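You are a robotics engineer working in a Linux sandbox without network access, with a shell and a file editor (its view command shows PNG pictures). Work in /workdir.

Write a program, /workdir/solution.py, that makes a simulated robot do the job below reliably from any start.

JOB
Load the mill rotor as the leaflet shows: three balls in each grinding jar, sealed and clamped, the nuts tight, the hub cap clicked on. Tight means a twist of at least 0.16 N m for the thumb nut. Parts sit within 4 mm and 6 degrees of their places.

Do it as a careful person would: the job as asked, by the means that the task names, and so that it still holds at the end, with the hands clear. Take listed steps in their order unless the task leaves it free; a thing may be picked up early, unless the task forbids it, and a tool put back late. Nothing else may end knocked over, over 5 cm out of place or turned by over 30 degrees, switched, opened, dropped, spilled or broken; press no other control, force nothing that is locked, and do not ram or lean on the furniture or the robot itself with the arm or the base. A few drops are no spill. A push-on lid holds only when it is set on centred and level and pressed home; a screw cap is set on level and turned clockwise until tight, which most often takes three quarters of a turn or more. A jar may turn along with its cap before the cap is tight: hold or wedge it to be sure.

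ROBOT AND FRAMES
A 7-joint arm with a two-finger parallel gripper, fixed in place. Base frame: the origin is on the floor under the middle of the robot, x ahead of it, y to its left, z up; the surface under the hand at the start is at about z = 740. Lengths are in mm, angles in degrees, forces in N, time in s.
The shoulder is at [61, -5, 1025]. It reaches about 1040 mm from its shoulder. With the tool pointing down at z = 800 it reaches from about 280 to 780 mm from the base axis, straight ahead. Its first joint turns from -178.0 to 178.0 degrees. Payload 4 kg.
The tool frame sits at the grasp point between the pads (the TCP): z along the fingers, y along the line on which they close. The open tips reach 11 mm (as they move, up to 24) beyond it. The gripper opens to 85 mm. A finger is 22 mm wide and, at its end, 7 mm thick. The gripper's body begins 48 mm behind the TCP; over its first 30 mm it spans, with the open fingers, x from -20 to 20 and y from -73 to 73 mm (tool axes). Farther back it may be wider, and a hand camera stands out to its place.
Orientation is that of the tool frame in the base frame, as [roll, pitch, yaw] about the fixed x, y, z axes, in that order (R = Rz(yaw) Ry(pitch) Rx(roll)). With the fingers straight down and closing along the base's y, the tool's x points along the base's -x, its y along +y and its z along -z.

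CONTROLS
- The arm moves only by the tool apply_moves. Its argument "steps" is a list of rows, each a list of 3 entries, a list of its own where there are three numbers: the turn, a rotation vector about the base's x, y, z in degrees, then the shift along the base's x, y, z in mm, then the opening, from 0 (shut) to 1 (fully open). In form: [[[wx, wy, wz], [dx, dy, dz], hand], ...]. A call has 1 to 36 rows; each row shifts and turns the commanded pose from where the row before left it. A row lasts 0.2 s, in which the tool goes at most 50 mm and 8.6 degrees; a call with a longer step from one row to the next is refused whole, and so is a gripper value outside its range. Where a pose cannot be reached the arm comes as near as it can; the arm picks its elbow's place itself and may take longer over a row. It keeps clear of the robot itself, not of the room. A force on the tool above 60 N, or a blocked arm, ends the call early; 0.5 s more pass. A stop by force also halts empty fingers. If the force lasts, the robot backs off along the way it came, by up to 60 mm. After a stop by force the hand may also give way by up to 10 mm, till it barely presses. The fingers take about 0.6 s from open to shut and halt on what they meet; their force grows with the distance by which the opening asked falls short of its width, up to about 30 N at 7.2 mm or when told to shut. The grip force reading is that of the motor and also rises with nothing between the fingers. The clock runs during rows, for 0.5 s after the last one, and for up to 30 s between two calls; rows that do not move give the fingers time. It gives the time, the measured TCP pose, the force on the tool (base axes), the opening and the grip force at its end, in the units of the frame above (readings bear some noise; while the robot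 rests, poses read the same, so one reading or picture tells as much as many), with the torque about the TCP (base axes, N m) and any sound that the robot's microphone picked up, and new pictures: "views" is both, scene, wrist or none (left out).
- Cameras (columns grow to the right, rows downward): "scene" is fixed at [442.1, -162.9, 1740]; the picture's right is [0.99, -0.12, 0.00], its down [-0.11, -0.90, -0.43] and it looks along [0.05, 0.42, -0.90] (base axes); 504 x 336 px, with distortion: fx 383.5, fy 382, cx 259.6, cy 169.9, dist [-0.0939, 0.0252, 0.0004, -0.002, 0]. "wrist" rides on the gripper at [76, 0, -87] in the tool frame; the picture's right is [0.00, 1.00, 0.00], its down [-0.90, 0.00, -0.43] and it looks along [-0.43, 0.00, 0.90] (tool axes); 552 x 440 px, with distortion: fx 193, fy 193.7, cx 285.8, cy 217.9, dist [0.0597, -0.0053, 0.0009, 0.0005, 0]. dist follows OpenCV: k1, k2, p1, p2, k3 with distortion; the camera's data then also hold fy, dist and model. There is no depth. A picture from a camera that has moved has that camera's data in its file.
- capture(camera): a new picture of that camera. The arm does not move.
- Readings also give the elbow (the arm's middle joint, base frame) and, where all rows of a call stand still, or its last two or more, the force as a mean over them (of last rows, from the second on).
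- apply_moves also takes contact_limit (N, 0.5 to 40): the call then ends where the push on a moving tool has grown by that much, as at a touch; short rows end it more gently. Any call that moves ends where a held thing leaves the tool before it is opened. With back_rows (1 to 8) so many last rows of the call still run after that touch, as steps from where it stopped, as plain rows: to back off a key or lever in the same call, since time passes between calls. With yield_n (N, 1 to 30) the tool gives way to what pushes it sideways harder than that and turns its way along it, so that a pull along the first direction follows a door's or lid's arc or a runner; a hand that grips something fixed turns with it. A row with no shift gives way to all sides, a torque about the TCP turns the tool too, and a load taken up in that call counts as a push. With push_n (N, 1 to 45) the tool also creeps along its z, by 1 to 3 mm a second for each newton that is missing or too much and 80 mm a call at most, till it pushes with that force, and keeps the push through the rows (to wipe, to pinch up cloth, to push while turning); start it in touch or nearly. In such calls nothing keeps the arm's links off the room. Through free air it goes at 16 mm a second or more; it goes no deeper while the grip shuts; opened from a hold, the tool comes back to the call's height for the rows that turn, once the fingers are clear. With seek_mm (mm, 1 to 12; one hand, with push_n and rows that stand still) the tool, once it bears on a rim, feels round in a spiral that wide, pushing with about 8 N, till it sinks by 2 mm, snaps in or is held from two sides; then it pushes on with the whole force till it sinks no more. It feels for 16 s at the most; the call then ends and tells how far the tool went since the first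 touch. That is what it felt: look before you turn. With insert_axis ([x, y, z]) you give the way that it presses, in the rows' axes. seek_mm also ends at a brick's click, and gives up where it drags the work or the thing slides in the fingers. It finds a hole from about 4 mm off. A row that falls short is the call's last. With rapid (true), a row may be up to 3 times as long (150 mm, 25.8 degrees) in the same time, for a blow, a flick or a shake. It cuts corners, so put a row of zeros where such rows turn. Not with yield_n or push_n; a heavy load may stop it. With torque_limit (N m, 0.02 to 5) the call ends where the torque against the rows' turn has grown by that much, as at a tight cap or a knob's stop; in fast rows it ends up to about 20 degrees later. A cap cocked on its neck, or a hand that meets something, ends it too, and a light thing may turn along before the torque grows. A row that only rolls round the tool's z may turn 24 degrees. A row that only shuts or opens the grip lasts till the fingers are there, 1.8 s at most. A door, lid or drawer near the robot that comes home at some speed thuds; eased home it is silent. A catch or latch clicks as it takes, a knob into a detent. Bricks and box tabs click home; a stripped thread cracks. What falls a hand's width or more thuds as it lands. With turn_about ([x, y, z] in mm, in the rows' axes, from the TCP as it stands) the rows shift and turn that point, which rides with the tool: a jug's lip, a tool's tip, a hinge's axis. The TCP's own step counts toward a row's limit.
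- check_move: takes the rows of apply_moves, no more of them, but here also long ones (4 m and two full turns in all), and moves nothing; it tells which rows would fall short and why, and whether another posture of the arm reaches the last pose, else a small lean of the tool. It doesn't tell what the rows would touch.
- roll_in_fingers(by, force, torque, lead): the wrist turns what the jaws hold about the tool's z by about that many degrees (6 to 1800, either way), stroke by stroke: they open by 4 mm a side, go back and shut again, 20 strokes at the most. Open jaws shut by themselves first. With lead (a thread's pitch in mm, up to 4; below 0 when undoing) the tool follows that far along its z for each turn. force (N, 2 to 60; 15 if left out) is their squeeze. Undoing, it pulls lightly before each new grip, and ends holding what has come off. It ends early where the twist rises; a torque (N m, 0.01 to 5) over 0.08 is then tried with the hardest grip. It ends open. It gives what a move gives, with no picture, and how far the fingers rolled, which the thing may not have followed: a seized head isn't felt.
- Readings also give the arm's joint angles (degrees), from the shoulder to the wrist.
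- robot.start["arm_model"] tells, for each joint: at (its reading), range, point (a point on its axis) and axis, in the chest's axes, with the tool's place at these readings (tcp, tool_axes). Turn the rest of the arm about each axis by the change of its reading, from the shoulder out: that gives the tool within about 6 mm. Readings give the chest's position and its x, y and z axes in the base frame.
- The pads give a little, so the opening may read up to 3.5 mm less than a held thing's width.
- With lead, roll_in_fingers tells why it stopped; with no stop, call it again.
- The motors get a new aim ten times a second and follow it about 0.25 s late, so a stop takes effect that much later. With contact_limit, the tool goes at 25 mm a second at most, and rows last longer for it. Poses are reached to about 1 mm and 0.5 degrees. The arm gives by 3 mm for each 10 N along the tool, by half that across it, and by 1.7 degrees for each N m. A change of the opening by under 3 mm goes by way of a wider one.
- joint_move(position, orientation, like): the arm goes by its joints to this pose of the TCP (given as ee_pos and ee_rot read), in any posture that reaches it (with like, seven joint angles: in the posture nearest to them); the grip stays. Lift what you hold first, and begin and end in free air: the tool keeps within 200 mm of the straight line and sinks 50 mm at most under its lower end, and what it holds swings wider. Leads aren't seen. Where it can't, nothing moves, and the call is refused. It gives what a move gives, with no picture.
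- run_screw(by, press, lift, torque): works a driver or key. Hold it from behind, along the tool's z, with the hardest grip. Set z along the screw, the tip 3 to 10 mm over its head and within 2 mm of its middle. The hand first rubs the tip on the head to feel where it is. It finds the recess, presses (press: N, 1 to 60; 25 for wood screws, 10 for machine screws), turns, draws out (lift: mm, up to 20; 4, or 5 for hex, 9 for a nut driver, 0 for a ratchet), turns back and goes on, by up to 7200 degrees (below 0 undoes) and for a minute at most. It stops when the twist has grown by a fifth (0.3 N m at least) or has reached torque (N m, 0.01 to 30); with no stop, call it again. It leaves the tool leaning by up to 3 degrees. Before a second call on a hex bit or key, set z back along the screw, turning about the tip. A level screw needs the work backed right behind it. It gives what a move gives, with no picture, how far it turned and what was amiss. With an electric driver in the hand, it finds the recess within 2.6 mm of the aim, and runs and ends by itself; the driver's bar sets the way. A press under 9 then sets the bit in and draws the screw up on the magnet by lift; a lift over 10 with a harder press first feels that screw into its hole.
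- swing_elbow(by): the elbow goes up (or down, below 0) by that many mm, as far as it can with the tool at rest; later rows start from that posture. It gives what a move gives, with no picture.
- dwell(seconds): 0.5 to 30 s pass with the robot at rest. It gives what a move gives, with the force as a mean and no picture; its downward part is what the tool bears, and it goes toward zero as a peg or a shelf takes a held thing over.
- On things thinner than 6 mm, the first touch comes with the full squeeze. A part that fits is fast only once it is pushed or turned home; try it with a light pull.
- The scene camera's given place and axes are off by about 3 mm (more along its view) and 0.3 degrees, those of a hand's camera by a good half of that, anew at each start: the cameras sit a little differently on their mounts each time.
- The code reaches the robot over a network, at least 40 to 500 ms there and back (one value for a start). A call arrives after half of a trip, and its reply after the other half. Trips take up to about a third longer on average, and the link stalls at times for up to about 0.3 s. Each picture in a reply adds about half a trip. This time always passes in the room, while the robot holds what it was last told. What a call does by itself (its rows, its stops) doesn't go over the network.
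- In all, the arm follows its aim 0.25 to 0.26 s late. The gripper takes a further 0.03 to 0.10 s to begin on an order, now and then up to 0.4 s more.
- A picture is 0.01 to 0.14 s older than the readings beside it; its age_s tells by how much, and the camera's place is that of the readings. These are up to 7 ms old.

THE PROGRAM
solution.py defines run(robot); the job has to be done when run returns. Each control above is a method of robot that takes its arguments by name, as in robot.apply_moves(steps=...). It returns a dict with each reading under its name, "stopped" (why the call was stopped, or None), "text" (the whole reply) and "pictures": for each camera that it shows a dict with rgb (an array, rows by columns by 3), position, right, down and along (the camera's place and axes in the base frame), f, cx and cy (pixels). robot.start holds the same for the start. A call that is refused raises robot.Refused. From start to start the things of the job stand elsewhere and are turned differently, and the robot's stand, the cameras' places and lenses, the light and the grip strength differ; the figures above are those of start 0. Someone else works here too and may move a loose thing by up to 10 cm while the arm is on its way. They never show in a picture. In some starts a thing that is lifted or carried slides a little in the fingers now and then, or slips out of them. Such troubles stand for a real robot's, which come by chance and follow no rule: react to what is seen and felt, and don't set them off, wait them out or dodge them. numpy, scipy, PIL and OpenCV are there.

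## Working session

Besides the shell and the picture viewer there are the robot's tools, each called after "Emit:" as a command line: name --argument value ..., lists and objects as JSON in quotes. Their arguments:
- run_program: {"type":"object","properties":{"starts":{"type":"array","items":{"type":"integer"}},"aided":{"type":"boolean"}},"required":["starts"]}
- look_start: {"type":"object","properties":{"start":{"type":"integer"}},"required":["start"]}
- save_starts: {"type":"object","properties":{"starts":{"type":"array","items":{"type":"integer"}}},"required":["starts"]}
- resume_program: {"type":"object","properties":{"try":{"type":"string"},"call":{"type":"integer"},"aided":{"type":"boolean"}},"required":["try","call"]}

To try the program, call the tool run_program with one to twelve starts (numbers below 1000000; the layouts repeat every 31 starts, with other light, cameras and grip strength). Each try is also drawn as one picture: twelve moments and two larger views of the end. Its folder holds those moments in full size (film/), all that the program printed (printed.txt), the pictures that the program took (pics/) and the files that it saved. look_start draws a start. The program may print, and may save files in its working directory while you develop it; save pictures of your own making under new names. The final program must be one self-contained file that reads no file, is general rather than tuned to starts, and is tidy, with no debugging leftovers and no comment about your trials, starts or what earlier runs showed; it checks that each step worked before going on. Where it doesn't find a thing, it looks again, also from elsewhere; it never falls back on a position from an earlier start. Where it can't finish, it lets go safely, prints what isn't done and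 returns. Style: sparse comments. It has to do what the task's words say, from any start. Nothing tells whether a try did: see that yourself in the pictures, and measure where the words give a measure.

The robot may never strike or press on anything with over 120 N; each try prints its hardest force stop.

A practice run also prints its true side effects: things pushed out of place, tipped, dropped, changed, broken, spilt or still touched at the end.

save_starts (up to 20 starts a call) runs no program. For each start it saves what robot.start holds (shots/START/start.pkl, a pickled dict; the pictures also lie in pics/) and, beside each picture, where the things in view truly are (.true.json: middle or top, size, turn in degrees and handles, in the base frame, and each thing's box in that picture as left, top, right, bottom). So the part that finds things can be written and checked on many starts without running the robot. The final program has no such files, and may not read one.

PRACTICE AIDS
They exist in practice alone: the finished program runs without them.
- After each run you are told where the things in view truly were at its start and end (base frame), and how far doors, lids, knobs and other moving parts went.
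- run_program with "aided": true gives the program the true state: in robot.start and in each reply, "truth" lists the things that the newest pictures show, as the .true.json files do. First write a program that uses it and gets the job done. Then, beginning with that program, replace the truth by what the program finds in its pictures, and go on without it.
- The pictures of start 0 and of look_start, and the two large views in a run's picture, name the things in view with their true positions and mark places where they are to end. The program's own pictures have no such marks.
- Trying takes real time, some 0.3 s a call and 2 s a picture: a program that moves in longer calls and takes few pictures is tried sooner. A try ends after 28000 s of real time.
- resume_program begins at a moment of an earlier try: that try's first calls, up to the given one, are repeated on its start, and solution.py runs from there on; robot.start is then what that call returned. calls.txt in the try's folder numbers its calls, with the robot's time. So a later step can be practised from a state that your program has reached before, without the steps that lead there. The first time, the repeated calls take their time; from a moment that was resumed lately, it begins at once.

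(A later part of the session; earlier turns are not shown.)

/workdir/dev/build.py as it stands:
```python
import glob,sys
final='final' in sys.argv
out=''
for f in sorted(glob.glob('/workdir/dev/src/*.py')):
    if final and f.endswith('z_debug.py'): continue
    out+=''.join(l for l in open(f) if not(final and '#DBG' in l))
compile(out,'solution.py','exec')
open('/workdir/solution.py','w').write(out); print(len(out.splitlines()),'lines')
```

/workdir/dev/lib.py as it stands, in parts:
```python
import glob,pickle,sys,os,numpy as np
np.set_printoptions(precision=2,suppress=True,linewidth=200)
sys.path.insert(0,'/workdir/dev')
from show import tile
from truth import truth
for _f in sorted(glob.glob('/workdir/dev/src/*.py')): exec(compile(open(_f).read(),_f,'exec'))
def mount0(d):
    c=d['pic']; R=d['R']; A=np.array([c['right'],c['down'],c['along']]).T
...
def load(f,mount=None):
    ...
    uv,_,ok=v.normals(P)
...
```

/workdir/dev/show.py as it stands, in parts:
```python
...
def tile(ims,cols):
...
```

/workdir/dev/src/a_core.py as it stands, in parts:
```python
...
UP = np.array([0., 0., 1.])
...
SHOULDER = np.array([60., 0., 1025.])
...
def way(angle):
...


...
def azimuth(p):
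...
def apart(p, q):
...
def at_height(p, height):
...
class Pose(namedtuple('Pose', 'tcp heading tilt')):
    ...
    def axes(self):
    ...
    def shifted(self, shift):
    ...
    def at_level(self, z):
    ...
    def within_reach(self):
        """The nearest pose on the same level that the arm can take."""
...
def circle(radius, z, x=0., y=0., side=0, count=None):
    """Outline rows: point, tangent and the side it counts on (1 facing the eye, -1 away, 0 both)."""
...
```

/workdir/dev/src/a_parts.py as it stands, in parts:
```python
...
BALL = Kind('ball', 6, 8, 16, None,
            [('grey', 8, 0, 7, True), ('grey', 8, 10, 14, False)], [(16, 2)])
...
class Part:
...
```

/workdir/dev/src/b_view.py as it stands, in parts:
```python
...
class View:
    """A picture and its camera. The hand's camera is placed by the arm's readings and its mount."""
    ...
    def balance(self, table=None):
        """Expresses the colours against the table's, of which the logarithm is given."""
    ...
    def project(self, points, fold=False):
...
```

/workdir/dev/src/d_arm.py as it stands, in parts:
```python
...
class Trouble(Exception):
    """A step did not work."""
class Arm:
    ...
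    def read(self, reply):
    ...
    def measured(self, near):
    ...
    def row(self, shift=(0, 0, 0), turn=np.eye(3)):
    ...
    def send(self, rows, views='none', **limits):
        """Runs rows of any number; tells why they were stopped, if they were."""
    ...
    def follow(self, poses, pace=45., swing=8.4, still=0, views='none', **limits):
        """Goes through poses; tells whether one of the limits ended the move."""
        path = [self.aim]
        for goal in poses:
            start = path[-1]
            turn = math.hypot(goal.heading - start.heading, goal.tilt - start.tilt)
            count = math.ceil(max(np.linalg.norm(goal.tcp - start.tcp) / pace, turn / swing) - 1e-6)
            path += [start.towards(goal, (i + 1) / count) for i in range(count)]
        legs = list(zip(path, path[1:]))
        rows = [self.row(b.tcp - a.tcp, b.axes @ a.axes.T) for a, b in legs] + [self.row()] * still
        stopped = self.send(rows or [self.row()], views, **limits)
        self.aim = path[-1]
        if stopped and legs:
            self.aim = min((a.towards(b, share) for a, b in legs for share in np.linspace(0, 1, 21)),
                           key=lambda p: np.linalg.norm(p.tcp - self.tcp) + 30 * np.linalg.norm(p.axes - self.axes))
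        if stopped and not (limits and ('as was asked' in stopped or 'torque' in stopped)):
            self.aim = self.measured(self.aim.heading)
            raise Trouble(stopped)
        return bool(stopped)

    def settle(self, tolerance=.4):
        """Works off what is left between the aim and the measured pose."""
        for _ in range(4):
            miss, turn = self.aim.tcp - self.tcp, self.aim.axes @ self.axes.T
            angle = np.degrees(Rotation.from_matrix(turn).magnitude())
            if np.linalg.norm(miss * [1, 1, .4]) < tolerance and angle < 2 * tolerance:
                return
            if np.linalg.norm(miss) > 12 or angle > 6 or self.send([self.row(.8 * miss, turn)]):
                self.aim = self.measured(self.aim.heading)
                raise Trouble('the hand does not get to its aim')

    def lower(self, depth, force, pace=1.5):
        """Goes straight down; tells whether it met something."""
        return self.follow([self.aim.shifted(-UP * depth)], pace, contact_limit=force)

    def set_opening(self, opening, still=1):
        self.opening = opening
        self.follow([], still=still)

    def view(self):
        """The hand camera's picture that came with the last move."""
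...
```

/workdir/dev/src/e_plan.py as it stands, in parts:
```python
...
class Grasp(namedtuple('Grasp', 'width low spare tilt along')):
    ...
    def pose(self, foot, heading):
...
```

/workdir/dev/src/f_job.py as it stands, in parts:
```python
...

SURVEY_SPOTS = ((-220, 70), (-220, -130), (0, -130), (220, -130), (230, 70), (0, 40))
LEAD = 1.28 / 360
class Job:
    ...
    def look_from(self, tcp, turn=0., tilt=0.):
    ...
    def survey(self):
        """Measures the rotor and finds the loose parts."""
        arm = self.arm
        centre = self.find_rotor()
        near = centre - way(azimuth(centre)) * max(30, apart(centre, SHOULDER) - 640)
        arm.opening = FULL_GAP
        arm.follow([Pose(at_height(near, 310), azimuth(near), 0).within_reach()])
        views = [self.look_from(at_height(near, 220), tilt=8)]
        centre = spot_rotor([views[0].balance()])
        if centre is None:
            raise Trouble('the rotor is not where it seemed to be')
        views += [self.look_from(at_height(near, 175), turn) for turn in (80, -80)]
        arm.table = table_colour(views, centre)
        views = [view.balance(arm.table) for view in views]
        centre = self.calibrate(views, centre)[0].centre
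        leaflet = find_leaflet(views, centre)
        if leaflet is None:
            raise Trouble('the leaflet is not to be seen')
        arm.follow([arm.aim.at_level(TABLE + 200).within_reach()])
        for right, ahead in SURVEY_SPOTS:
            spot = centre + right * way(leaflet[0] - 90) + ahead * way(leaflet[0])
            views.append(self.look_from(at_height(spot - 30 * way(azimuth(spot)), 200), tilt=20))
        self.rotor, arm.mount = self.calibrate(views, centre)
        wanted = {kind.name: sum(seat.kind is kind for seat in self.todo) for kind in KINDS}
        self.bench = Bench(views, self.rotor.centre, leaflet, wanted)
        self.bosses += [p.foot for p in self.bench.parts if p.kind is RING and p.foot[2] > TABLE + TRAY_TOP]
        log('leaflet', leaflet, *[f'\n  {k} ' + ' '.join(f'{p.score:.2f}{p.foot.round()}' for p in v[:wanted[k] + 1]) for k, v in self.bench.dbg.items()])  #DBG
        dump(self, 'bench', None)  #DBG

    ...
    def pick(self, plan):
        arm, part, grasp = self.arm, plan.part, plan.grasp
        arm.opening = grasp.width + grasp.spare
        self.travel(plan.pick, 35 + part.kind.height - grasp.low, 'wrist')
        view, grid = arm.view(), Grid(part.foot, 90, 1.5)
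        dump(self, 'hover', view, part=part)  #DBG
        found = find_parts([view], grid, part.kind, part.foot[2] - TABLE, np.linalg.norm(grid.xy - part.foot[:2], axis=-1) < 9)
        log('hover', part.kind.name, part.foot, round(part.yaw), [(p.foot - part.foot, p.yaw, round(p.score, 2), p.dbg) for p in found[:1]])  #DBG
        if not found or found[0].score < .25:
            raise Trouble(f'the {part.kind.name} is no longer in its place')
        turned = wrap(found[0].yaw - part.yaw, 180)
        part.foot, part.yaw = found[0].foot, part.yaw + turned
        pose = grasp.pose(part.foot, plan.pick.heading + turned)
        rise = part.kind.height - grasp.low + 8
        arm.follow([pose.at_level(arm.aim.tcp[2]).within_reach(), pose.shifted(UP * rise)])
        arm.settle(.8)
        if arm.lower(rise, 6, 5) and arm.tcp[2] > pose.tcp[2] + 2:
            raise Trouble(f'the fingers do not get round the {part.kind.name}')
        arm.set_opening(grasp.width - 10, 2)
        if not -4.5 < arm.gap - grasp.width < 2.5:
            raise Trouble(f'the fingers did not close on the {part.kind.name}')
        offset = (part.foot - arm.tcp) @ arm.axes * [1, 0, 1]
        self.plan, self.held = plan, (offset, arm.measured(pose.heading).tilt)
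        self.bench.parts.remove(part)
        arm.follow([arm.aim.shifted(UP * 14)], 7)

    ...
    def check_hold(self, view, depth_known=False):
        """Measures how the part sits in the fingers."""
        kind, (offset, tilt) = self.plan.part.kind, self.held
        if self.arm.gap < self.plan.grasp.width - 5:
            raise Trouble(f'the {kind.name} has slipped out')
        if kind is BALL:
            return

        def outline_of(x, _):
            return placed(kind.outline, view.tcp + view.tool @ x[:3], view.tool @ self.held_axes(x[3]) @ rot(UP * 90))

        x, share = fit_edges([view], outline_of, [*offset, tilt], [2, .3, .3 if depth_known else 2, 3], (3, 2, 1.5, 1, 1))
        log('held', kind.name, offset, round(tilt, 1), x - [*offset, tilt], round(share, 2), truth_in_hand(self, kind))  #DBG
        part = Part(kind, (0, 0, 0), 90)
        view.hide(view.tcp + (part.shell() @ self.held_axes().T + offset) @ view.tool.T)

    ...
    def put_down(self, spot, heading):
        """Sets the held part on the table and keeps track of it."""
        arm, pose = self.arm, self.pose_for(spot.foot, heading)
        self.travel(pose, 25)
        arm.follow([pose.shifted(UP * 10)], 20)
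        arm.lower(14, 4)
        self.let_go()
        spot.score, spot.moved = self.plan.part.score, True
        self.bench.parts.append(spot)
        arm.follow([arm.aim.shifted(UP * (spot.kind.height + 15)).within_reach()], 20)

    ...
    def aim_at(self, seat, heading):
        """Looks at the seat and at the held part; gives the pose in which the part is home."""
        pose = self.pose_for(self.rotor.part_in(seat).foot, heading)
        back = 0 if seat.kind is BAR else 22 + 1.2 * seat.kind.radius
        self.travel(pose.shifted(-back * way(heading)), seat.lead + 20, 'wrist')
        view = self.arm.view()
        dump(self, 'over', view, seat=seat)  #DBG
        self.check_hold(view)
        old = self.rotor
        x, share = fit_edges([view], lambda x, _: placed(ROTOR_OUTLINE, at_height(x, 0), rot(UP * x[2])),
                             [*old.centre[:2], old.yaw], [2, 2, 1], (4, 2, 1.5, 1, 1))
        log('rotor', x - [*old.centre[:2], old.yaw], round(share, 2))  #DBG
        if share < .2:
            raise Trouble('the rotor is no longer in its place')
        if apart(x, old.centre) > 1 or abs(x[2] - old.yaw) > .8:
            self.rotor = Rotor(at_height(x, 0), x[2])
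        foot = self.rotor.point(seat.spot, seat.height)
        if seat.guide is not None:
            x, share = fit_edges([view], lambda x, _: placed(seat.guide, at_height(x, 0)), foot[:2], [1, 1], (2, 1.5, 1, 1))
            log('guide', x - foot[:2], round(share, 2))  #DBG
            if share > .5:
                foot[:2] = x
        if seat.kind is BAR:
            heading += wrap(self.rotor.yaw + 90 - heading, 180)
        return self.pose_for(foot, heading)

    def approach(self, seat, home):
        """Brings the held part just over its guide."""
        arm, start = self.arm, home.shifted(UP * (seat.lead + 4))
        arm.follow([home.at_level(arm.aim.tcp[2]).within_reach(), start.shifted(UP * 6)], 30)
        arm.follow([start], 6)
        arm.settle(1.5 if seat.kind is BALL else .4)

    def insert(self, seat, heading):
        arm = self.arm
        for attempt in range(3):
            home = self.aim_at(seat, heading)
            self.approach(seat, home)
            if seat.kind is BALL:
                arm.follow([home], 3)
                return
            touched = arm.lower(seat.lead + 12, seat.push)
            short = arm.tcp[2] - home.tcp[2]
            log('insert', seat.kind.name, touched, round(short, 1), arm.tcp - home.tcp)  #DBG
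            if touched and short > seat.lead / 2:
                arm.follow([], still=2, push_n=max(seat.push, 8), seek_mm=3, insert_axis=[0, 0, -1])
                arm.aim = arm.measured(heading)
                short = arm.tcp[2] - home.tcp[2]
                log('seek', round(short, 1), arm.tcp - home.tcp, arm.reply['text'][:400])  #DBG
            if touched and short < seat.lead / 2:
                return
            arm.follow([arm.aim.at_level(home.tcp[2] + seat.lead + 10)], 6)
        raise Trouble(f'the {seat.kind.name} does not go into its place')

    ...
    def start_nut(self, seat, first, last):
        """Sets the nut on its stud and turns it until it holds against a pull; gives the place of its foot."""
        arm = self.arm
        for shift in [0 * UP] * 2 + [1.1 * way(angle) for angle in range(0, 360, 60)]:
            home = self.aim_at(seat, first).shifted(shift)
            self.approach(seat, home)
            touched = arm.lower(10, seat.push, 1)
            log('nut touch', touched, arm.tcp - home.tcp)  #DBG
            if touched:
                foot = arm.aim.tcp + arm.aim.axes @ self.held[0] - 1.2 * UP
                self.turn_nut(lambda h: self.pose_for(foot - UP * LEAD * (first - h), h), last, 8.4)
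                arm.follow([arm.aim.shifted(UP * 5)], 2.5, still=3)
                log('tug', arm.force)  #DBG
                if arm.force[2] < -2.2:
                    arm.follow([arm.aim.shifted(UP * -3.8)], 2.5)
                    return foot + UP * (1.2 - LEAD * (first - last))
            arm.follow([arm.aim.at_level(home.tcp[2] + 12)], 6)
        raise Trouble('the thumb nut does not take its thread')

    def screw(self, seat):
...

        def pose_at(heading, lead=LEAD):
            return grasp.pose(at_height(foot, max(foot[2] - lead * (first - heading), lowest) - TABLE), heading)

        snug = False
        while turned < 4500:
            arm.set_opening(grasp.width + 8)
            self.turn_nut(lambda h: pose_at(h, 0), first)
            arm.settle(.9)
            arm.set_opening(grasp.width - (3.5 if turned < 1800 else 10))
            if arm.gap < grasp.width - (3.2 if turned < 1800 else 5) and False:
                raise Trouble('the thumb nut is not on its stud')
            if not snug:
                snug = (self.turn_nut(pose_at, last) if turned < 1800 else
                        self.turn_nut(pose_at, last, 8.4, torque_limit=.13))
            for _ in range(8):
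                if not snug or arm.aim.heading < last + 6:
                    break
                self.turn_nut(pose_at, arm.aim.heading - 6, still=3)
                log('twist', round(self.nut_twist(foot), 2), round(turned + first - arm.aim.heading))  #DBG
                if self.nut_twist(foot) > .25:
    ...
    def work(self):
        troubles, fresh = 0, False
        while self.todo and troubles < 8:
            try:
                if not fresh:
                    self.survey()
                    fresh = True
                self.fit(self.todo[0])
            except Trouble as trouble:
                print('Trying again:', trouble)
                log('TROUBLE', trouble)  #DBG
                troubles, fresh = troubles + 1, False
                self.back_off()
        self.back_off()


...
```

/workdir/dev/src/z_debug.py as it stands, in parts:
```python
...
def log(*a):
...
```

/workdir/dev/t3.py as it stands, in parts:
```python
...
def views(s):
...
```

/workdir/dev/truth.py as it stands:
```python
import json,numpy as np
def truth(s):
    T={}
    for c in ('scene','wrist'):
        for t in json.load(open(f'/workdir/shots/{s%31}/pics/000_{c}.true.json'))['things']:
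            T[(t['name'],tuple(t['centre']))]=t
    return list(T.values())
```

Emit:
run_program --starts '[3]' --aided true

```text
start 3: the program ran to its end; ended at 806 s after 422 calls; force stops 0; side effects: none; picture: runs/014_start3/film.png
truly, at the start (base frame, mm): mill rotor middle [522.0, 312.0, 798.0], turned -45.0 degrees; grinding jar middle [475.0, 498.0, 767.0], turned -65.0 degrees; grinding ball middle [562.0, 146.0, 748.0], turned -160.0 degrees; grinding ball middle [528.0, -48.0, 748.0], turned -143.0 degrees; grinding ball middle [501.0, 153.0, 748.0], turned 49.0 degrees; seal ring middle [249.0, 361.0, 758.0], turned 43.0 degrees; grinding jar lid middle [390.0, 416.0, 751.0], turned 65.0 degrees; clamp bar middle [675.0, 227.0, 746.0], turned -14.0 degrees; grinding jar middle [423.0, 587.0, 767.0], turned 51.0 degrees; grinding ball middle [256.0, 260.0, 748.0], turned 96.0 degrees; grinding ball middle [184.0, 333.0, 748.0], turned 1.0 degrees; grinding ball middle [212.0, 300.0, 748.0], turned 15.0 degrees; seal ring middle [305.0, 301.0, 758.0], turned 43.0 degrees; grinding jar lid middle [319.0, 461.0, 751.0], turned -121.0 degrees; clamp bar middle [722.0, 156.0, 746.0], turned -46.0 degrees; hub cap middle [602.0, 111.0, 749.0], turned 6.0 degrees
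truly, at the end (base frame, mm): mill rotor middle [522.0, 312.0, 798.0], turned -45.0 degrees; grinding jar middle [475.0, 498.0, 767.0], turned -65.0 degrees; grinding ball middle [562.0, 146.0, 748.0], turned -160.0 degrees; grinding ball middle [528.0, -48.0, 748.0], turned -143.0 degrees; grinding ball middle [501.0, 153.0, 748.0], turned 49.0 degrees; seal ring middle [249.0, 361.0, 758.0], turned 43.0 degrees; grinding jar lid middle [390.0, 416.0, 751.0], turned 65.0 degrees; clamp bar middle [675.0, 227.0, 746.0], turned -14.0 degrees; grinding jar middle [423.0, 587.0, 767.0], turned 51.0 degrees; grinding ball middle [256.0, 260.0, 748.0], turned 96.0 degrees; grinding ball middle [184.0, 333.0, 748.0], turned 1.0 degrees; grinding ball middle [212.0, 300.0, 748.0], turned 15.0 degrees; seal ring middle [305.0, 301.0, 758.0], turned 43.0 degrees; grinding jar lid middle [319.0, 461.0, 751.0], turned -121.0 degrees; clamp bar middle [722.0, 156.0, 746.0], turned -46.0 degrees; hub cap middle [603.0, 112.0, 749.0], turned -17.0 degrees
Trying again: the hub cap does not go into its place
Trying again: the hub cap does not go into its place
Trying again: the hub cap does not go into its place
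Trying again: the hub cap does not go into its place
Trying again: the hub cap does not go into its place
Trying again: the hub cap does not go into its place
Trying again: the hub cap does not go into its place
Trying again: the hub cap does not go into its place
Not done: hub cap, jar, jar, ball, ball, ball, ball, ball, ball, seal ring, seal ring, lid, lid, clamp bar, clamp bar, thumb nut, thumb nut, thumb nut, thumb nut
```

```bash
cd /workdir/runs/014_start3; head -50 log.txt | cut -c1-420; sed -n 14,50p calls.log | cut -c1-220
```

```text
calibrate [521.66 312.49 135.02  75.79   0.21 -86.47 -19.89 -19.88  88.58] 0.93
calibrate [521.68 312.47 135.01  75.81   0.33 -86.16 -19.89 -19.92  88.58] 0.89
leaflet (np.float64(45.09286415485604), np.float64(150.0)) 
  jar 0.50[422. 586. 740.] 0.50[475. 498. 740.] 0.25[652.  17. 740.] 
  clamp bar 0.68[675. 227. 740.] 0.56[722. 156. 740.] 0.22[193. 260. 740.] 
  lid 0.90[390. 416. 740.] 0.84[318. 461. 740.] 0.16[241. 360. 748.] 
  seal ring 0.75[249. 361. 756.] 0.59[304. 301. 756.] 0.12[290. 343. 756.] 
  thumb nut 0.97[572.  39. 740.] 0.96[516.  81. 740.] 0.91[466.  42. 740.] 0.77[811. 244. 740.] 0.16[ 745. -183.  740.] 
  hub cap 0.66[602. 111. 740.] 
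  ball 0.84[183. 333. 740.] 0.79[255. 260. 740.] 0.77[211. 300. 740.] 0.77[561. 145. 740.] 0.75[501. 153. 740.] 0.43[ 671. -125.  740.] 0.41[665. -88. 740.]
[10 bench t=30 call 12]
PLAN hub cap (0.0, 0.0) 0.6 False (24, 3, 14, 0, 0) 22 24
[11 hover t=44 call 13]
hover hub cap [601.77 111.46 740.  ] 0 [(array([ 0.71,  0.62, -0.  ]), np.float64(2.8470531440604658e-09), np.float64(0.72), (np.float64(0.72), 1.0, 1))]
[12 over t=54 call 19]
held hub cap [ 0.04 -0.   27.8 ] -0.1 [-0.64  0.02 -0.34 -0.11] 0.95 ('TRUE', array([-0.44, -0.18,  0.4 ]), [834.0, 852.0])
rotor [-0.21  0.13 -0.03] 0.88
  heard snap call 25 62.4
insert hub cap False -1.0 [ 0.81  0.23 -1.  ]
  heard pop call 26 63.9
[13 over t=65 call 27]
held hub cap [ 0.04 -0.   27.8 ] -0.1 [-0.84 -0.03 -1.28 -0.18] 0.95 ('TRUE', array([-0.44,  0.02,  0.9 ]), [833.0, 851.0])
rotor [-1.13  0.36  0.07] 0.62
  heard snap call 32 72.5
insert hub cap False -1.7 [ 1.84 -0.03 -1.7 ]
  heard pop call 33 74.0
[14 over t=75 call 34]
held hub cap [ 0.04 -0.   27.8 ] -0.1 [-0.78 -0.02 -1.79 -0.47] 0.94 ('TRUE', array([-0.97, -0.36,  1.9 ]), [834.0, 852.0])
rotor [-0.77 -1.33 -0.09] 0.69
  heard snap call 38 81.7
insert hub cap False -2.1 [ 2.32  1.   -2.1 ]
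  heard pop call 39 83.2
TROUBLE the hub cap does not go into its place
calibrate [521.04 312.98 135.48  75.66  -0.36 -86.03 -19.93 -19.81  88.09] 0.9
calibrate [521.63 312.57 135.11  75.08   0.15 -86.09 -19.74 -19.79  88.48] 0.82
leaflet (np.float64(45.17102660191225), np.float64(152.0)) 
  jar 0.55[422. 587. 740.] 0.45[475. 498. 740.] 0.27[653. -83. 740.] 
  clamp bar 0.75[675. 228. 740.] 0.63[722. 157. 740.] 0.26[196. 257. 740.] 
  lid 0.73[318. 461. 740.] 0.72[390. 415. 740.] 0.14[241. 361. 748.] 
  seal ring 0.62[305. 300. 756.] 0.55[249. 360. 756.] 0.11[289. 344. 756.] 
  thumb nut 0.93[467.  42. 740.] 0.91[516.  81. 740.] 0.89[572.  40. 740.] 0.87[811. 246. 740.] 0.19[ 745. -182.  740.] 
  hub cap 0.53[603. 113. 740.] 
  ball 0.93[184. 332. 740.] 0.79[255. 260. 740.] 0.74[212. 300. 740.] 0.71[562. 146. 740.] 0.69[501. 154. 740.] 0.43[ 672. -125.  740.] 0.38[529. -49. 740.]
[24 bench t=125 call 58]
PLAN hub cap (0.0, 0.0) 0.6 False (24, 3, 14, 0, 0) 22 24
[25 hover t=140 call 59]
hover hub cap [602.73 112.81 740.  ] 0 [(array([-0.58, -0.98, -0.  ]), np.float64(3.0381542070131123e-09), np.float64(0.76), (np.float64(0.76), 1.0, 1))]
[26 over t=149 call 65]
held hub cap [ 1.45  0.   27.3 ] 0.2 [-0.39 -0.06 -0.25 -0.04] 0.94 ('TRUE', array([ 0.03, -0.05, -0.01]), [832.0, 850.0])
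rotor [ 0.58  0.16 -0.13] 0.76
14 45.0 2  [604.3 113.2 790. ] [180.0, 0.1, 21.5] F [0.1, -0.4, -0.2] [-0.01, -0.02, -0.02] g 38.4 0.1 el 1277 j7 35.1  
15 45.9 1  [603.1 112.5 790.1] [180.0, 0.1, 21.5] F [1.0, 1.3, 0.1] [0.02, 0.03, -0.02] g 38.4 0.0 el 1279 j7 35.3  
16 47.6 5 {'contact_limit': 6} [602.8 111.3 768. ] [180.0, 0.1, 21.5] F [-0.2, -0.4, -0.2] [-0.02, 0.0, -0.02] g 38.4 0.1 el 1267 j7 36.1  
17 49.0 2  [602.8 111.3 767.8] [180.0, 0.1, 21.5] F [0.5, -0.3, 0.1] [0.0, 0.01, 0.02] g 23.7 16.3 el 1267 j7 36.1  
18 50.1 2  [602.4 111.2 782.6] [180.0, 0.0, 21.5] F [0.1, -0.3, 0.4] [0.0, -0.02, -0.01] g 23.7 16.4 el 1275 j7 35.5  
19 54.0 12  [487.4 297.2 861.4] [179.9, 0.0, 24.2] F [0.3, -0.2, -0.2] [0.03, 0.01, 0.01] g 23.7 16.9 el 1326 j7 13.4  
20 55.6 4  [522.4 312.3 824.3] [179.9, 0.0, 24.2] F [0.5, 0.5, -0.9] [0.03, -0.03, 0.0] g 23.7 16.3 el 1296 j7 13.2  
21 56.5 1  [522.5 312.7 818.1] [179.9, 0.0, 24.2] F [0.1, 0.6, 0.1] [0.02, 0.02, 0.01] g 23.7 17.0 el 1290 j7 13.4  
22 57.5 1  [522.2 312.5 817.1] [179.9, 0.0, 24.2] F [0.4, 0.1, 0.1] [0.0, 0.0, 0.01] g 23.7 16.7 el 1290 j7 13.4  
23 58.4 1  [520.5 312.6 818.9] [-179.8, 0.4, 24.2] F [0.1, -0.3, -0.1] [-0.01, 0.0, 0.02] g 23.7 16.7 el 1294 j7 13.5  
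24 59.3 1  [521.5 312.7 817.2] [179.9, 0.0, 23.7] F [-0.4, 0.0, -0.3] [0.02, -0.01, -0.02] g 23.7 16.7 el 1287 j7 13.6  
25 62.4 12 {'contact_limit': 16} [522.5 312.7 806.8] [180.0, -0.3, 23.7] F [-0.5, 0.0, 12.3] [0.0, 0.02, 0.01] g 23.7 16.7 el 1286 j7 14.1 snap 
26 63.9 4  [520.8 312.3 824.1] [179.9, 0.1, 23.7] F [-0.3, -0.4, -1.0] [-0.02, 0.03, 0.0] g 23.7 16.5 el 1288 j7 13.1 pop 
27 65.0 2  [488.4 299.  859.9] [179.9, 0.0, 23.7] F [0.5, 0.1, 0.0] [-0.06, 0.0, 0.05] g 23.7 16.5 el 1327 j7 12.9  
28 66.8 4  [520.8 311.7 824.2] [179.9, 0.0, 23.7] F [0.0, 0.2, -0.1] [-0.02, -0.04, 0.0] g 23.7 16.6 el 1297 j7 12.9  
29 67.7 1  [521.3 312.3 818.3] [179.9, 0.0, 23.7] F [0.6, 0.0, 0.3] [0.0, 0.01, 0.0] g 23.7 15.9 el 1291 j7 13.1  
30 68.6 1  [520.  312.6 818.7] [179.9, 0.0, 24.2] F [0.4, 0.5, -1.1] [-0.05, 0.02, 0.05] g 23.7 16.9 el 1291 j7 13.4  
31 69.5 1  [520.5 312.7 817.2] [179.9, 0.0, 24.2] F [-0.3, 0.4, 0.5] [-0.01, 0.01, 0.03] g 23.7 16.4 el 1290 j7 13.5  
32 72.5 12 {'contact_limit': 16} [522.4 312.8 806.1] [-179.9, -0.1, 24.2] F [0.5, -2.1, 11.8] [-0.08, 0.03, 0.04] g 23.7 16.4 el 1283 j7 14.8 snap 
33 74.0 4  [519.4 312.4 822.4] [-179.8, 0.3, 24.1] F [-0.6, -0.1, -0.7] [-0.02, -0.01, 0.02] g 23.7 15.9 el 1292 j7 13.9 pop 
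34 75.2 2  [485.  297.3 859.9] [-179.8, 0.1, 24.1] F [-0.4, -0.2, -1.2] [0.03, -0.03, -0.03] g 23.7 16.5 el 1330 j7 13.0  
35 76.8 4  [519.6 312.2 822.1] [-179.8, 0.2, 24.1] F [-0.7, 0.4, -0.7] [-0.01, 0.01, -0.01] g 23.7 16.5 el 1292 j7 13.7  
36 77.7 1  [520.3 312.3 816.9] [-179.8, 0.2, 24.1] F [0.3, -0.1, -0.3] [0.01, 0.03, -0.01] g 23.7 16.4 el 1291 j7 13.9  
37 78.6 1  [519.7 311.3 817. ] [-179.8, 0.2, 24.1] F [-1.0, 0.7, 0.0] [0.0, 0.04, 0.01] g 23.7 16.2 el 1292 j7 14.0  
38 81.7 12 {'contact_limit': 16} [522.1 312.5 805.7] [-180.0, -0.3, 24.2] F [1.1, 0.9, 8.8] [-0.03, 0.03, 0.03] g 23.7 16.6 el 1284 j7 14.2 snap 
39 83.2 4  [519.  311.6 824. ] [179.9, 0.1, 24.2] F [1.4, 0.5, -0.4] [-0.03, -0.02, 0.01] g 23.7 16.3 el 1296 j7 14.0 pop 
40 86.1 11  [604.2 109.  791.9] [179.7, 0.0, 21.6] F [0.3, -0.6, 0.9] [-0.03, 0.08, 0.01] g 23.7 16.3 el 1278 j7 35.4  
41 87.0 1  [603.4 109.2 776.5] [179.7, 0.1, 21.6] F [0.2, 0.2, 0.1] [-0.02, -0.01, 0.01] g 23.7 15.6 el 1270 j7 35.8  
42 90.0 10 {'contact_limit': 4} [602.7 111.9 765.6] [179.7, 0.1, 21.6] F [0.4, 0.4, -0.2] [0.02, 0.02, 0.01] g 23.7 15.8 el 1265 j7 35.8  stopped in row 10: the force on the tool changed by as much as was asked; the comm
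43 91.1 1  [602.6 111.9 765.6] [179.7, 0.1, 21.6] F [-0.3, 0.8, 0.0] [0.02, 0.03, 0.01] g 37.6 0.1 el 1265 j7 35.8  
44 92.4 2  [602.1 112.3 798.6] [179.7, 0.1, 21.6] F [0.6, 0.7, -0.1] [-0.01, 0.01, -0.03] g 37.6 0.0 el 1284 j7 34.3  
45 93.5 1  [602.1 112.3 798.4] [179.7, 0.1, 21.6] F [0.2, 0.1, -0.3] [-0.02, -0.01, -0.01] g 45.4 0.0 el 1284 j7 34.3  
46 95.6 7  [600.9 110.3 940.6] [179.7, 0.0, 21.6] F [0.1, -0.3, -0.8] [0.01, 0.02, 0.0] g 45.4 0.1 el 1338 j7 29.0  
47 97.0 3  [ 602.1  111.1 1052.7] [179.7, 0.0, 21.6] F [0.2, -0.8, 0.7] [-0.02, 0.0, 0.0] g 45.4 0.0 el 1356 j7 25.5  
48 99.5 4  [ 465.   219.3 1048.4] [-180.0, -0.1, 28.1] F [0.2, 0.7, -0.8] [-0.01, -0.02, -0.02] g 85.3 0.1 el 1407 j7 14.7  
49 100.8 2  [465.3 219.7 958.8] [179.8, -8.1, 28.5] F [-0.5, 0.7, -0.2] [0.01, 0.05, 0.03] g 85.3 0.0 el 1400 j7 26.6  
50 104.5 10  [467.5 220.4 914.8] [179.8, -0.1, 108.3] F [0.2, -0.1, 0.6] [-0.04, -0.01, 0.01] g 85.3 0.0 el 1385 j7 96.9  
```

```bash
cd /workdir/dev; cat >> lib.py <<'E'
def ld(f):
    d=pickle.load(open(f,'rb'))
    v=View(d['pic'],d['p'],d['R'],d['gap'],d['mount']).balance(d['tablelog']); v.d=d; return v
def survey_of(run,k=0):
    fs=sorted(glob.glob(f'/workdir/runs/{run}/*.pkl')); b=[i for i,f in enumerate(fs) if 'bench' in f][k]
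    B=pickle.load(open(fs[b],'rb')); V=[]
    for f in fs[:b][::-1]:
        if 'survey' not in f or len(V)==9: break
        d=pickle.load(open(f,'rb')); v=View(d['pic'],d['p'],d['R'],d['gap'],B['mount']).balance(B['tablelog']); v.d=d; V.insert(0,v)
    return V,B
E
python3 - <<'E'
from lib import *
V,B=survey_of('014_start3')
print([v.picture.get('age_s') for v in V])
ims=[]
for v in V[3:]:
    im=v.picture['rgb'][:,:,::-1].copy(); im[v.free<.5,1]|=64
    for p in ((528,-48),(671,-125),(665,-88)):
        cv2.circle(im,tuple(np.round(v.project(at_height(p,8))).astype(int)),11,(255,0,255),1)
    ims.append(im)
cv2.imwrite('/workdir/v/a.png',tile(ims,3))
E
```

```text
[0.094, 0.098, 0.101, 0.107, 0.109, 0.094, 0.086, 0.111, 0.113]
```

View /workdir/v/a.png

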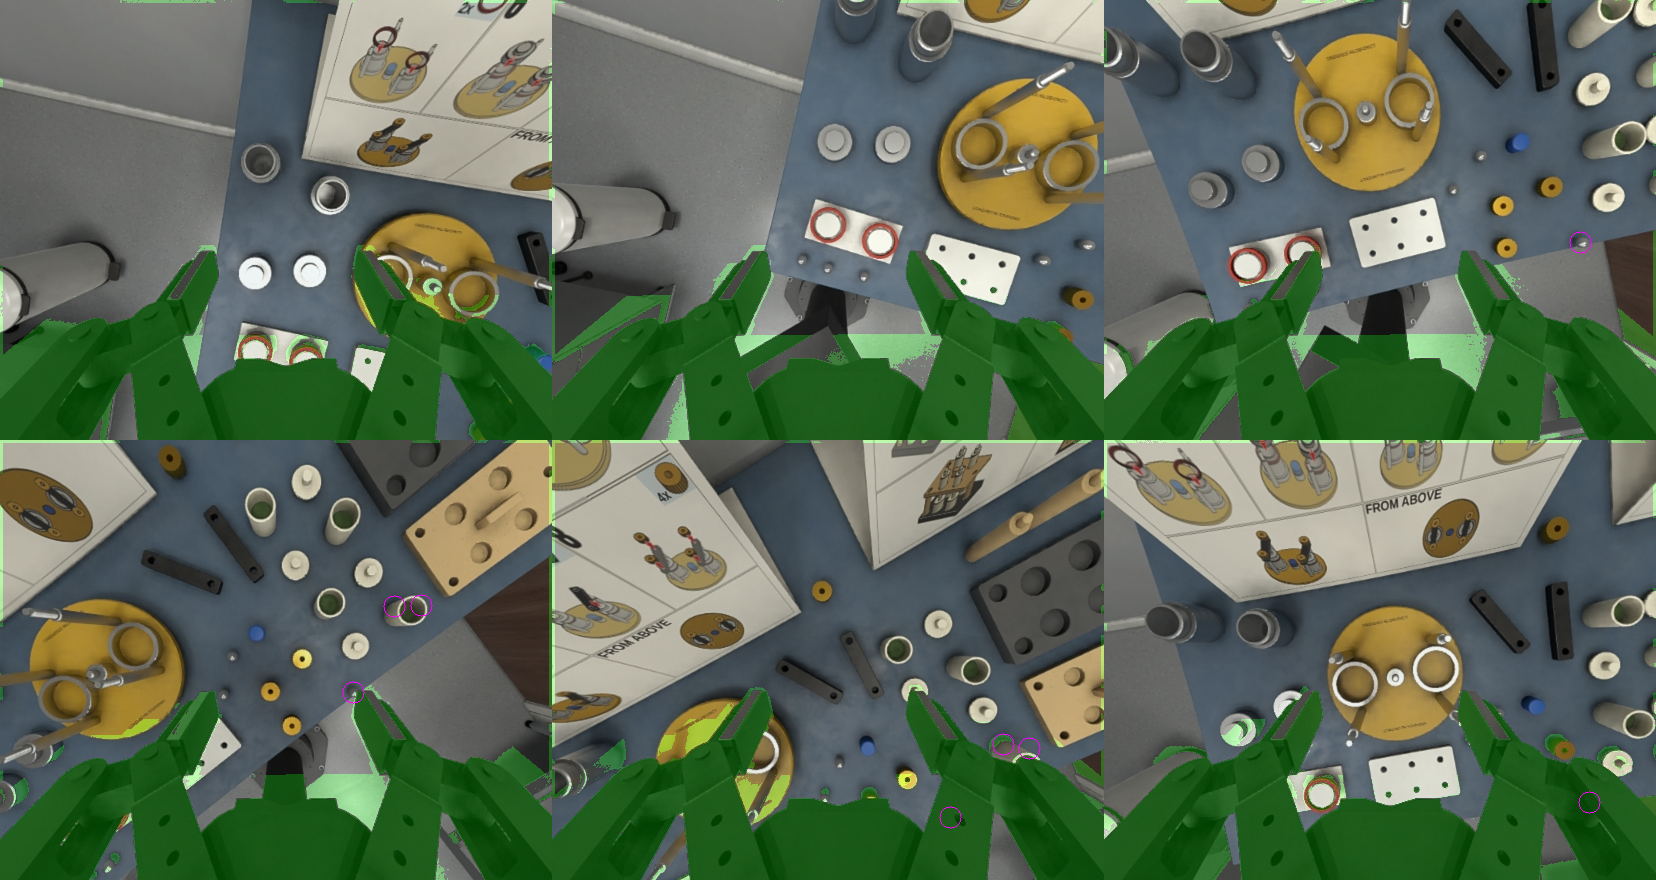

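```bash
cd /workdir/dev; cat > ed.py <<'E'
def sub(f,a,b,n=1):
    p='/workdir/dev/src/'+f; s=open(p).read(); assert s.count(a)>=1,(f,a); assert n!=1 or s.count(a)==1,(f,a,s.count(a)); open(p,'w').write(s.replace(a,b))
def between(f,a,z,b):
    p='/workdir/dev/src/'+f; s=open(p).read(); i=s.index(a); j=s.index(z,i) if z else len(s); open(p,'w').write(s[:i]+b+s[j:])
E
python3 - <<'E'
from ed import *
sub('d_arm.py',"for a, b in legs] + [self.row()] * still\n","for a, b in legs]\n        rows += [self.row()] * (still if views == 'none' else 2)\n")
between('d_arm.py','    def settle','    def lower','''    def home_in(self, steps, tolerance):
        """Sinks in steps, each of which works off the miss so far; joints that keep moving don't stick."""
        for step in steps:
            miss, turn = (self.aim.tcp - self.tcp) * [1, 1, 0], self.aim.axes @ self.axes.T
            angle = np.degrees(Rotation.from_matrix(turn).magnitude())
            if np.linalg.norm(miss) < tolerance and angle < 1.5 * tolerance:
                return
            self.aim = self.aim.shifted(-UP * step)
            if np.linalg.norm(miss) > 12 or angle > 6 or self.send([self.row(.9 * miss - UP * step, turn)]):
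                self.aim = self.measured(self.aim.heading)
                raise Trouble('the hand does not get to its aim')

''')
between('d_arm.py','    def lower','    def set_opening','''    def lower(self, level, force, pace=1.5):
        """Goes straight down to a level; tells whether it met something."""
        return self.follow([self.aim.at_level(level)], pace, contact_limit=force)

''')
sub('f_job.py',"((-220, 70), (-220, -130), (0, -130), (220, -130), (230, 70), (0, 40))","((-220, 10), (-220, -200), (0, -220), (230, -220), (240, 20), (0, -10))")
sub('f_job.py',"views.append(self.look_from(at_height(spot - 30 * way(azimuth(spot)), 200), tilt=20))",
"tilt = np.clip((apart(spot, SHOULDER) - 300) / 12, 0, 24)\n            views.append(self.look_from(at_height(spot - (76 - 1.8 * tilt) * way(azimuth(spot)), 200), tilt=tilt))")
sub('f_job.py',"""        rise = part.kind.height - grasp.low + 8
        arm.follow([pose.at_level(arm.aim.tcp[2]).within_reach(), pose.shifted(UP * rise)])
        arm.settle(.8)
        if arm.lower(rise, 6, 5) and""","""        arm.follow([pose.at_level(arm.aim.tcp[2]).within_reach(), pose.shifted(UP * (part.kind.height - grasp.low + 12))])
        arm.home_in((4, 4), 1.2)
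        if arm.lower(pose.tcp[2], 6, 5) and""")
sub('f_job.py',"arm.set_opening(grasp.width - 10, 2)","arm.set_opening(0)")
sub('f_job.py',"arm.lower(14, 4)","arm.lower(pose.tcp[2] - 5, 4)")
between('f_job.py',"        arm, start = self.arm, home.shifted(UP * (seat.lead + 4))","    def insert","""        arm, start = self.arm, home.shifted(UP * (seat.lead + 13))
        arm.follow([home.at_level(arm.aim.tcp[2]).within_reach(), start.shifted(UP * 10), start], 30)
        arm.home_in((3, 3, 3), 2 if seat.kind is BALL else .45)
        log('approach', arm.tcp - home.tcp)  #DBG

""")
sub('f_job.py',"seat.lead + 20, 'wrist')","seat.lead + 28, 'wrist')")
sub('f_job.py',"touched = arm.lower(seat.lead + 12, seat.push)","touched = arm.lower(home.tcp[2] - 4 - seat.push / 1.5, seat.push) or arm.force[2] > 3")
sub('f_job.py',"arm.follow([home], 3)","arm.follow([home], 6)")
sub('f_job.py',"touched = arm.lower(10, seat.push, 1)","touched = arm.lower(home.tcp[2] - 6, seat.push, 1.2)")
sub('f_job.py',"            arm.settle(.9)\n","")
sub('f_job.py',"arm.set_opening(grasp.width - (3.5 if turned < 1800 else 10))","arm.set_opening(grasp.width - 4 if turned < 1800 else 0)")
sub('f_job.py',"""            if arm.gap < grasp.width - (3.2 if turned < 1800 else 5) and False:
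                raise Trouble('the thumb nut is not on its stud')
""","")
sub('f_job.py',"""        part = Part(kind, (0, 0, 0), 90)
        view.hide""","""        if share > .4 and (np.linalg.norm(x[:3] - offset) > 1.5 or abs(x[3] - tilt) > 2):
            offset, tilt = self.held = (x[:3] * [1, 0, 1], x[3])
        part = Part(kind, (0, 0, 0), 90)
        view.hide""")
sub('f_job.py',"troubles < 8","troubles < 4")
E
python3 build.py
```

```text
1192 lines
```

Emit:
run_program --starts '[3,7]' --aided true

```text
start 3: the program ran to its end; ended at 447 s after 213 calls; force stops 0; side effects: none; picture: runs/015_start3/film.png
truly, at the start (base frame, mm): mill rotor middle [522.0, 312.0, 798.0], turned -45.0 degrees; grinding jar middle [475.0, 498.0, 767.0], turned -65.0 degrees; grinding ball middle [562.0, 146.0, 748.0], turned -160.0 degrees; grinding ball middle [528.0, -48.0, 748.0], turned -143.0 degrees; grinding ball middle [501.0, 153.0, 748.0], turned 49.0 degrees; seal ring middle [249.0, 361.0, 758.0], turned 43.0 degrees; grinding jar lid middle [390.0, 416.0, 751.0], turned 65.0 degrees; clamp bar middle [675.0, 227.0, 746.0], turned -14.0 degrees; grinding jar middle [423.0, 587.0, 767.0], turned 51.0 degrees; grinding ball middle [256.0, 260.0, 748.0], turned 96.0 degrees; grinding ball middle [184.0, 333.0, 748.0], turned 1.0 degrees; grinding ball middle [212.0, 300.0, 748.0], turned 15.0 degrees; seal ring middle [305.0, 301.0, 758.0], turned 43.0 degrees; grinding jar lid middle [319.0, 461.0, 751.0], turned -121.0 degrees; clamp bar middle [722.0, 156.0, 746.0], turned -46.0 degrees; hub cap middle [602.0, 111.0, 749.0], turned 6.0 degrees
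truly, at the end (base frame, mm): mill rotor middle [522.0, 312.0, 798.0], turned -45.0 degrees; grinding jar middle [563.0, 272.0, 791.0], turned -87.0 degrees; grinding ball middle [486.0, 362.0, 780.0], turned 75.0 degrees; grinding ball middle [483.0, 343.0, 780.0], turned -13.0 degrees; seal ring middle [483.0, 354.0, 810.0], turned 41.0 degrees; grinding jar lid middle [462.0, 209.0, 757.0], turned 100.0 degrees; clamp bar middle [675.0, 227.0, 746.0], turned -14.0 degrees; grinding jar middle [482.0, 353.0, 791.0], turned 65.0 degrees; grinding ball middle [472.0, 355.0, 780.0], turned -95.0 degrees; seal ring middle [564.0, 273.0, 811.0], turned 40.0 degrees; grinding jar lid middle [560.0, 271.0, 828.0], turned -124.0 degrees; clamp bar middle [722.0, 156.0, 746.0], turned -46.0 degrees; hub cap middle [522.0, 312.0, 789.0], turned -2.0 degrees; thumb nut middle [811.0, 245.0, 748.0], turned 135.0 degrees; thumb nut middle [516.0, 81.0, 748.0], turned 19.0 degrees; thumb nut middle [572.0, 39.0, 748.0], turned -132.0 degrees
Trying again: the lid has slipped out
Trying again: no loose lid is to be seen
Trying again: the lid is no longer in its place
Trying again: no loose lid is to be seen
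Not done: lid, clamp bar, clamp bar, thumb nut, thumb nut, thumb nut, thumb nut

start 7: the program ran to its end; ended at 784 s after 317 calls; force stops 0; side effects: none; picture: runs/015_start7/film.png
truly, at the start (base frame, mm): mill rotor middle [653.0, 249.0, 798.0], turned -45.0 degrees; grinding jar middle [548.0, 396.0, 767.0], turned 39.0 degrees; grinding ball middle [365.0, 245.0, 748.0], turned 52.0 degrees; grinding ball middle [731.0, -18.0, 748.0], turned -120.0 degrees; grinding ball middle [710.0, 38.0, 748.0], turned 78.0 degrees; seal ring middle [384.0, 318.0, 758.0], turned 49.0 degrees; grinding jar lid middle [512.0, 313.0, 751.0], turned 47.0 degrees; clamp bar middle [810.0, 156.0, 746.0], turned -9.0 degrees; grinding jar middle [569.0, 477.0, 767.0], turned 44.0 degrees; grinding ball middle [326.0, 272.0, 748.0], turned 52.0 degrees; grinding ball middle [441.0, 150.0, 748.0], turned 101.0 degrees; seal ring middle [446.0, 264.0, 758.0], turned 49.0 degrees; grinding jar lid middle [435.0, 415.0, 751.0], turned -125.0 degrees; clamp bar middle [869.0, 97.0, 746.0], turned -52.0 degrees; hub cap middle [414.0, 189.0, 749.0], turned 51.0 degrees; thumb nut middle [690.0, -47.0, 748.0], turned 8.0 degrees
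truly, at the end (base frame, mm): mill rotor middle [654.0, 249.0, 798.0], turned -45.0 degrees; grinding jar middle [613.0, 289.0, 791.0], turned 37.0 degrees; seal ring middle [696.0, 208.0, 810.0], turned 51.0 degrees; grinding jar lid middle [613.0, 289.0, 824.0], turned 49.0 degrees; clamp bar middle [810.0, 154.0, 746.0], turned -8.0 degrees; grinding jar middle [696.0, 208.0, 791.0], turned 49.0 degrees; seal ring middle [613.0, 289.0, 810.0], turned 49.0 degrees; grinding jar lid middle [697.0, 209.0, 824.0], turned -128.0 degrees; clamp bar middle [869.0, 97.0, 746.0], turned -52.0 degrees; hub cap middle [654.0, 249.0, 789.0], turned 49.0 degrees; thumb nut middle [622.0, -31.0, 748.0], turned -9.0 degrees; thumb nut middle [598.0, 33.0, 748.0], turned -62.0 degrees; large crucible lid middle [848.0, -5.0, 750.0], turned 45.0 degrees; large crucible middle [795.0, -58.0, 760.0], turned 45.0 degrees; large crucible lid middle [955.0, -6.0, 750.0], turned 45.0 degrees; leaflet middle [836.0, 414.0, 873.0], turned -45.0 degrees
Trying again: stopped in row 2: it sank and bears again, or is held from two sides; the commanded pose is now the measured one
Trying again: stopped in row 2: it sank and bears again, or is held from two sides; the commanded pose is now the measured one
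Trying again: the clamp bar does not go into its place
Trying again: stopped in row 2: it sank and bears again, or is held from two sides; the commanded pose is now the measured one
Not done: clamp bar, clamp bar, thumb nut, thumb nut, thumb nut, thumb nut
```

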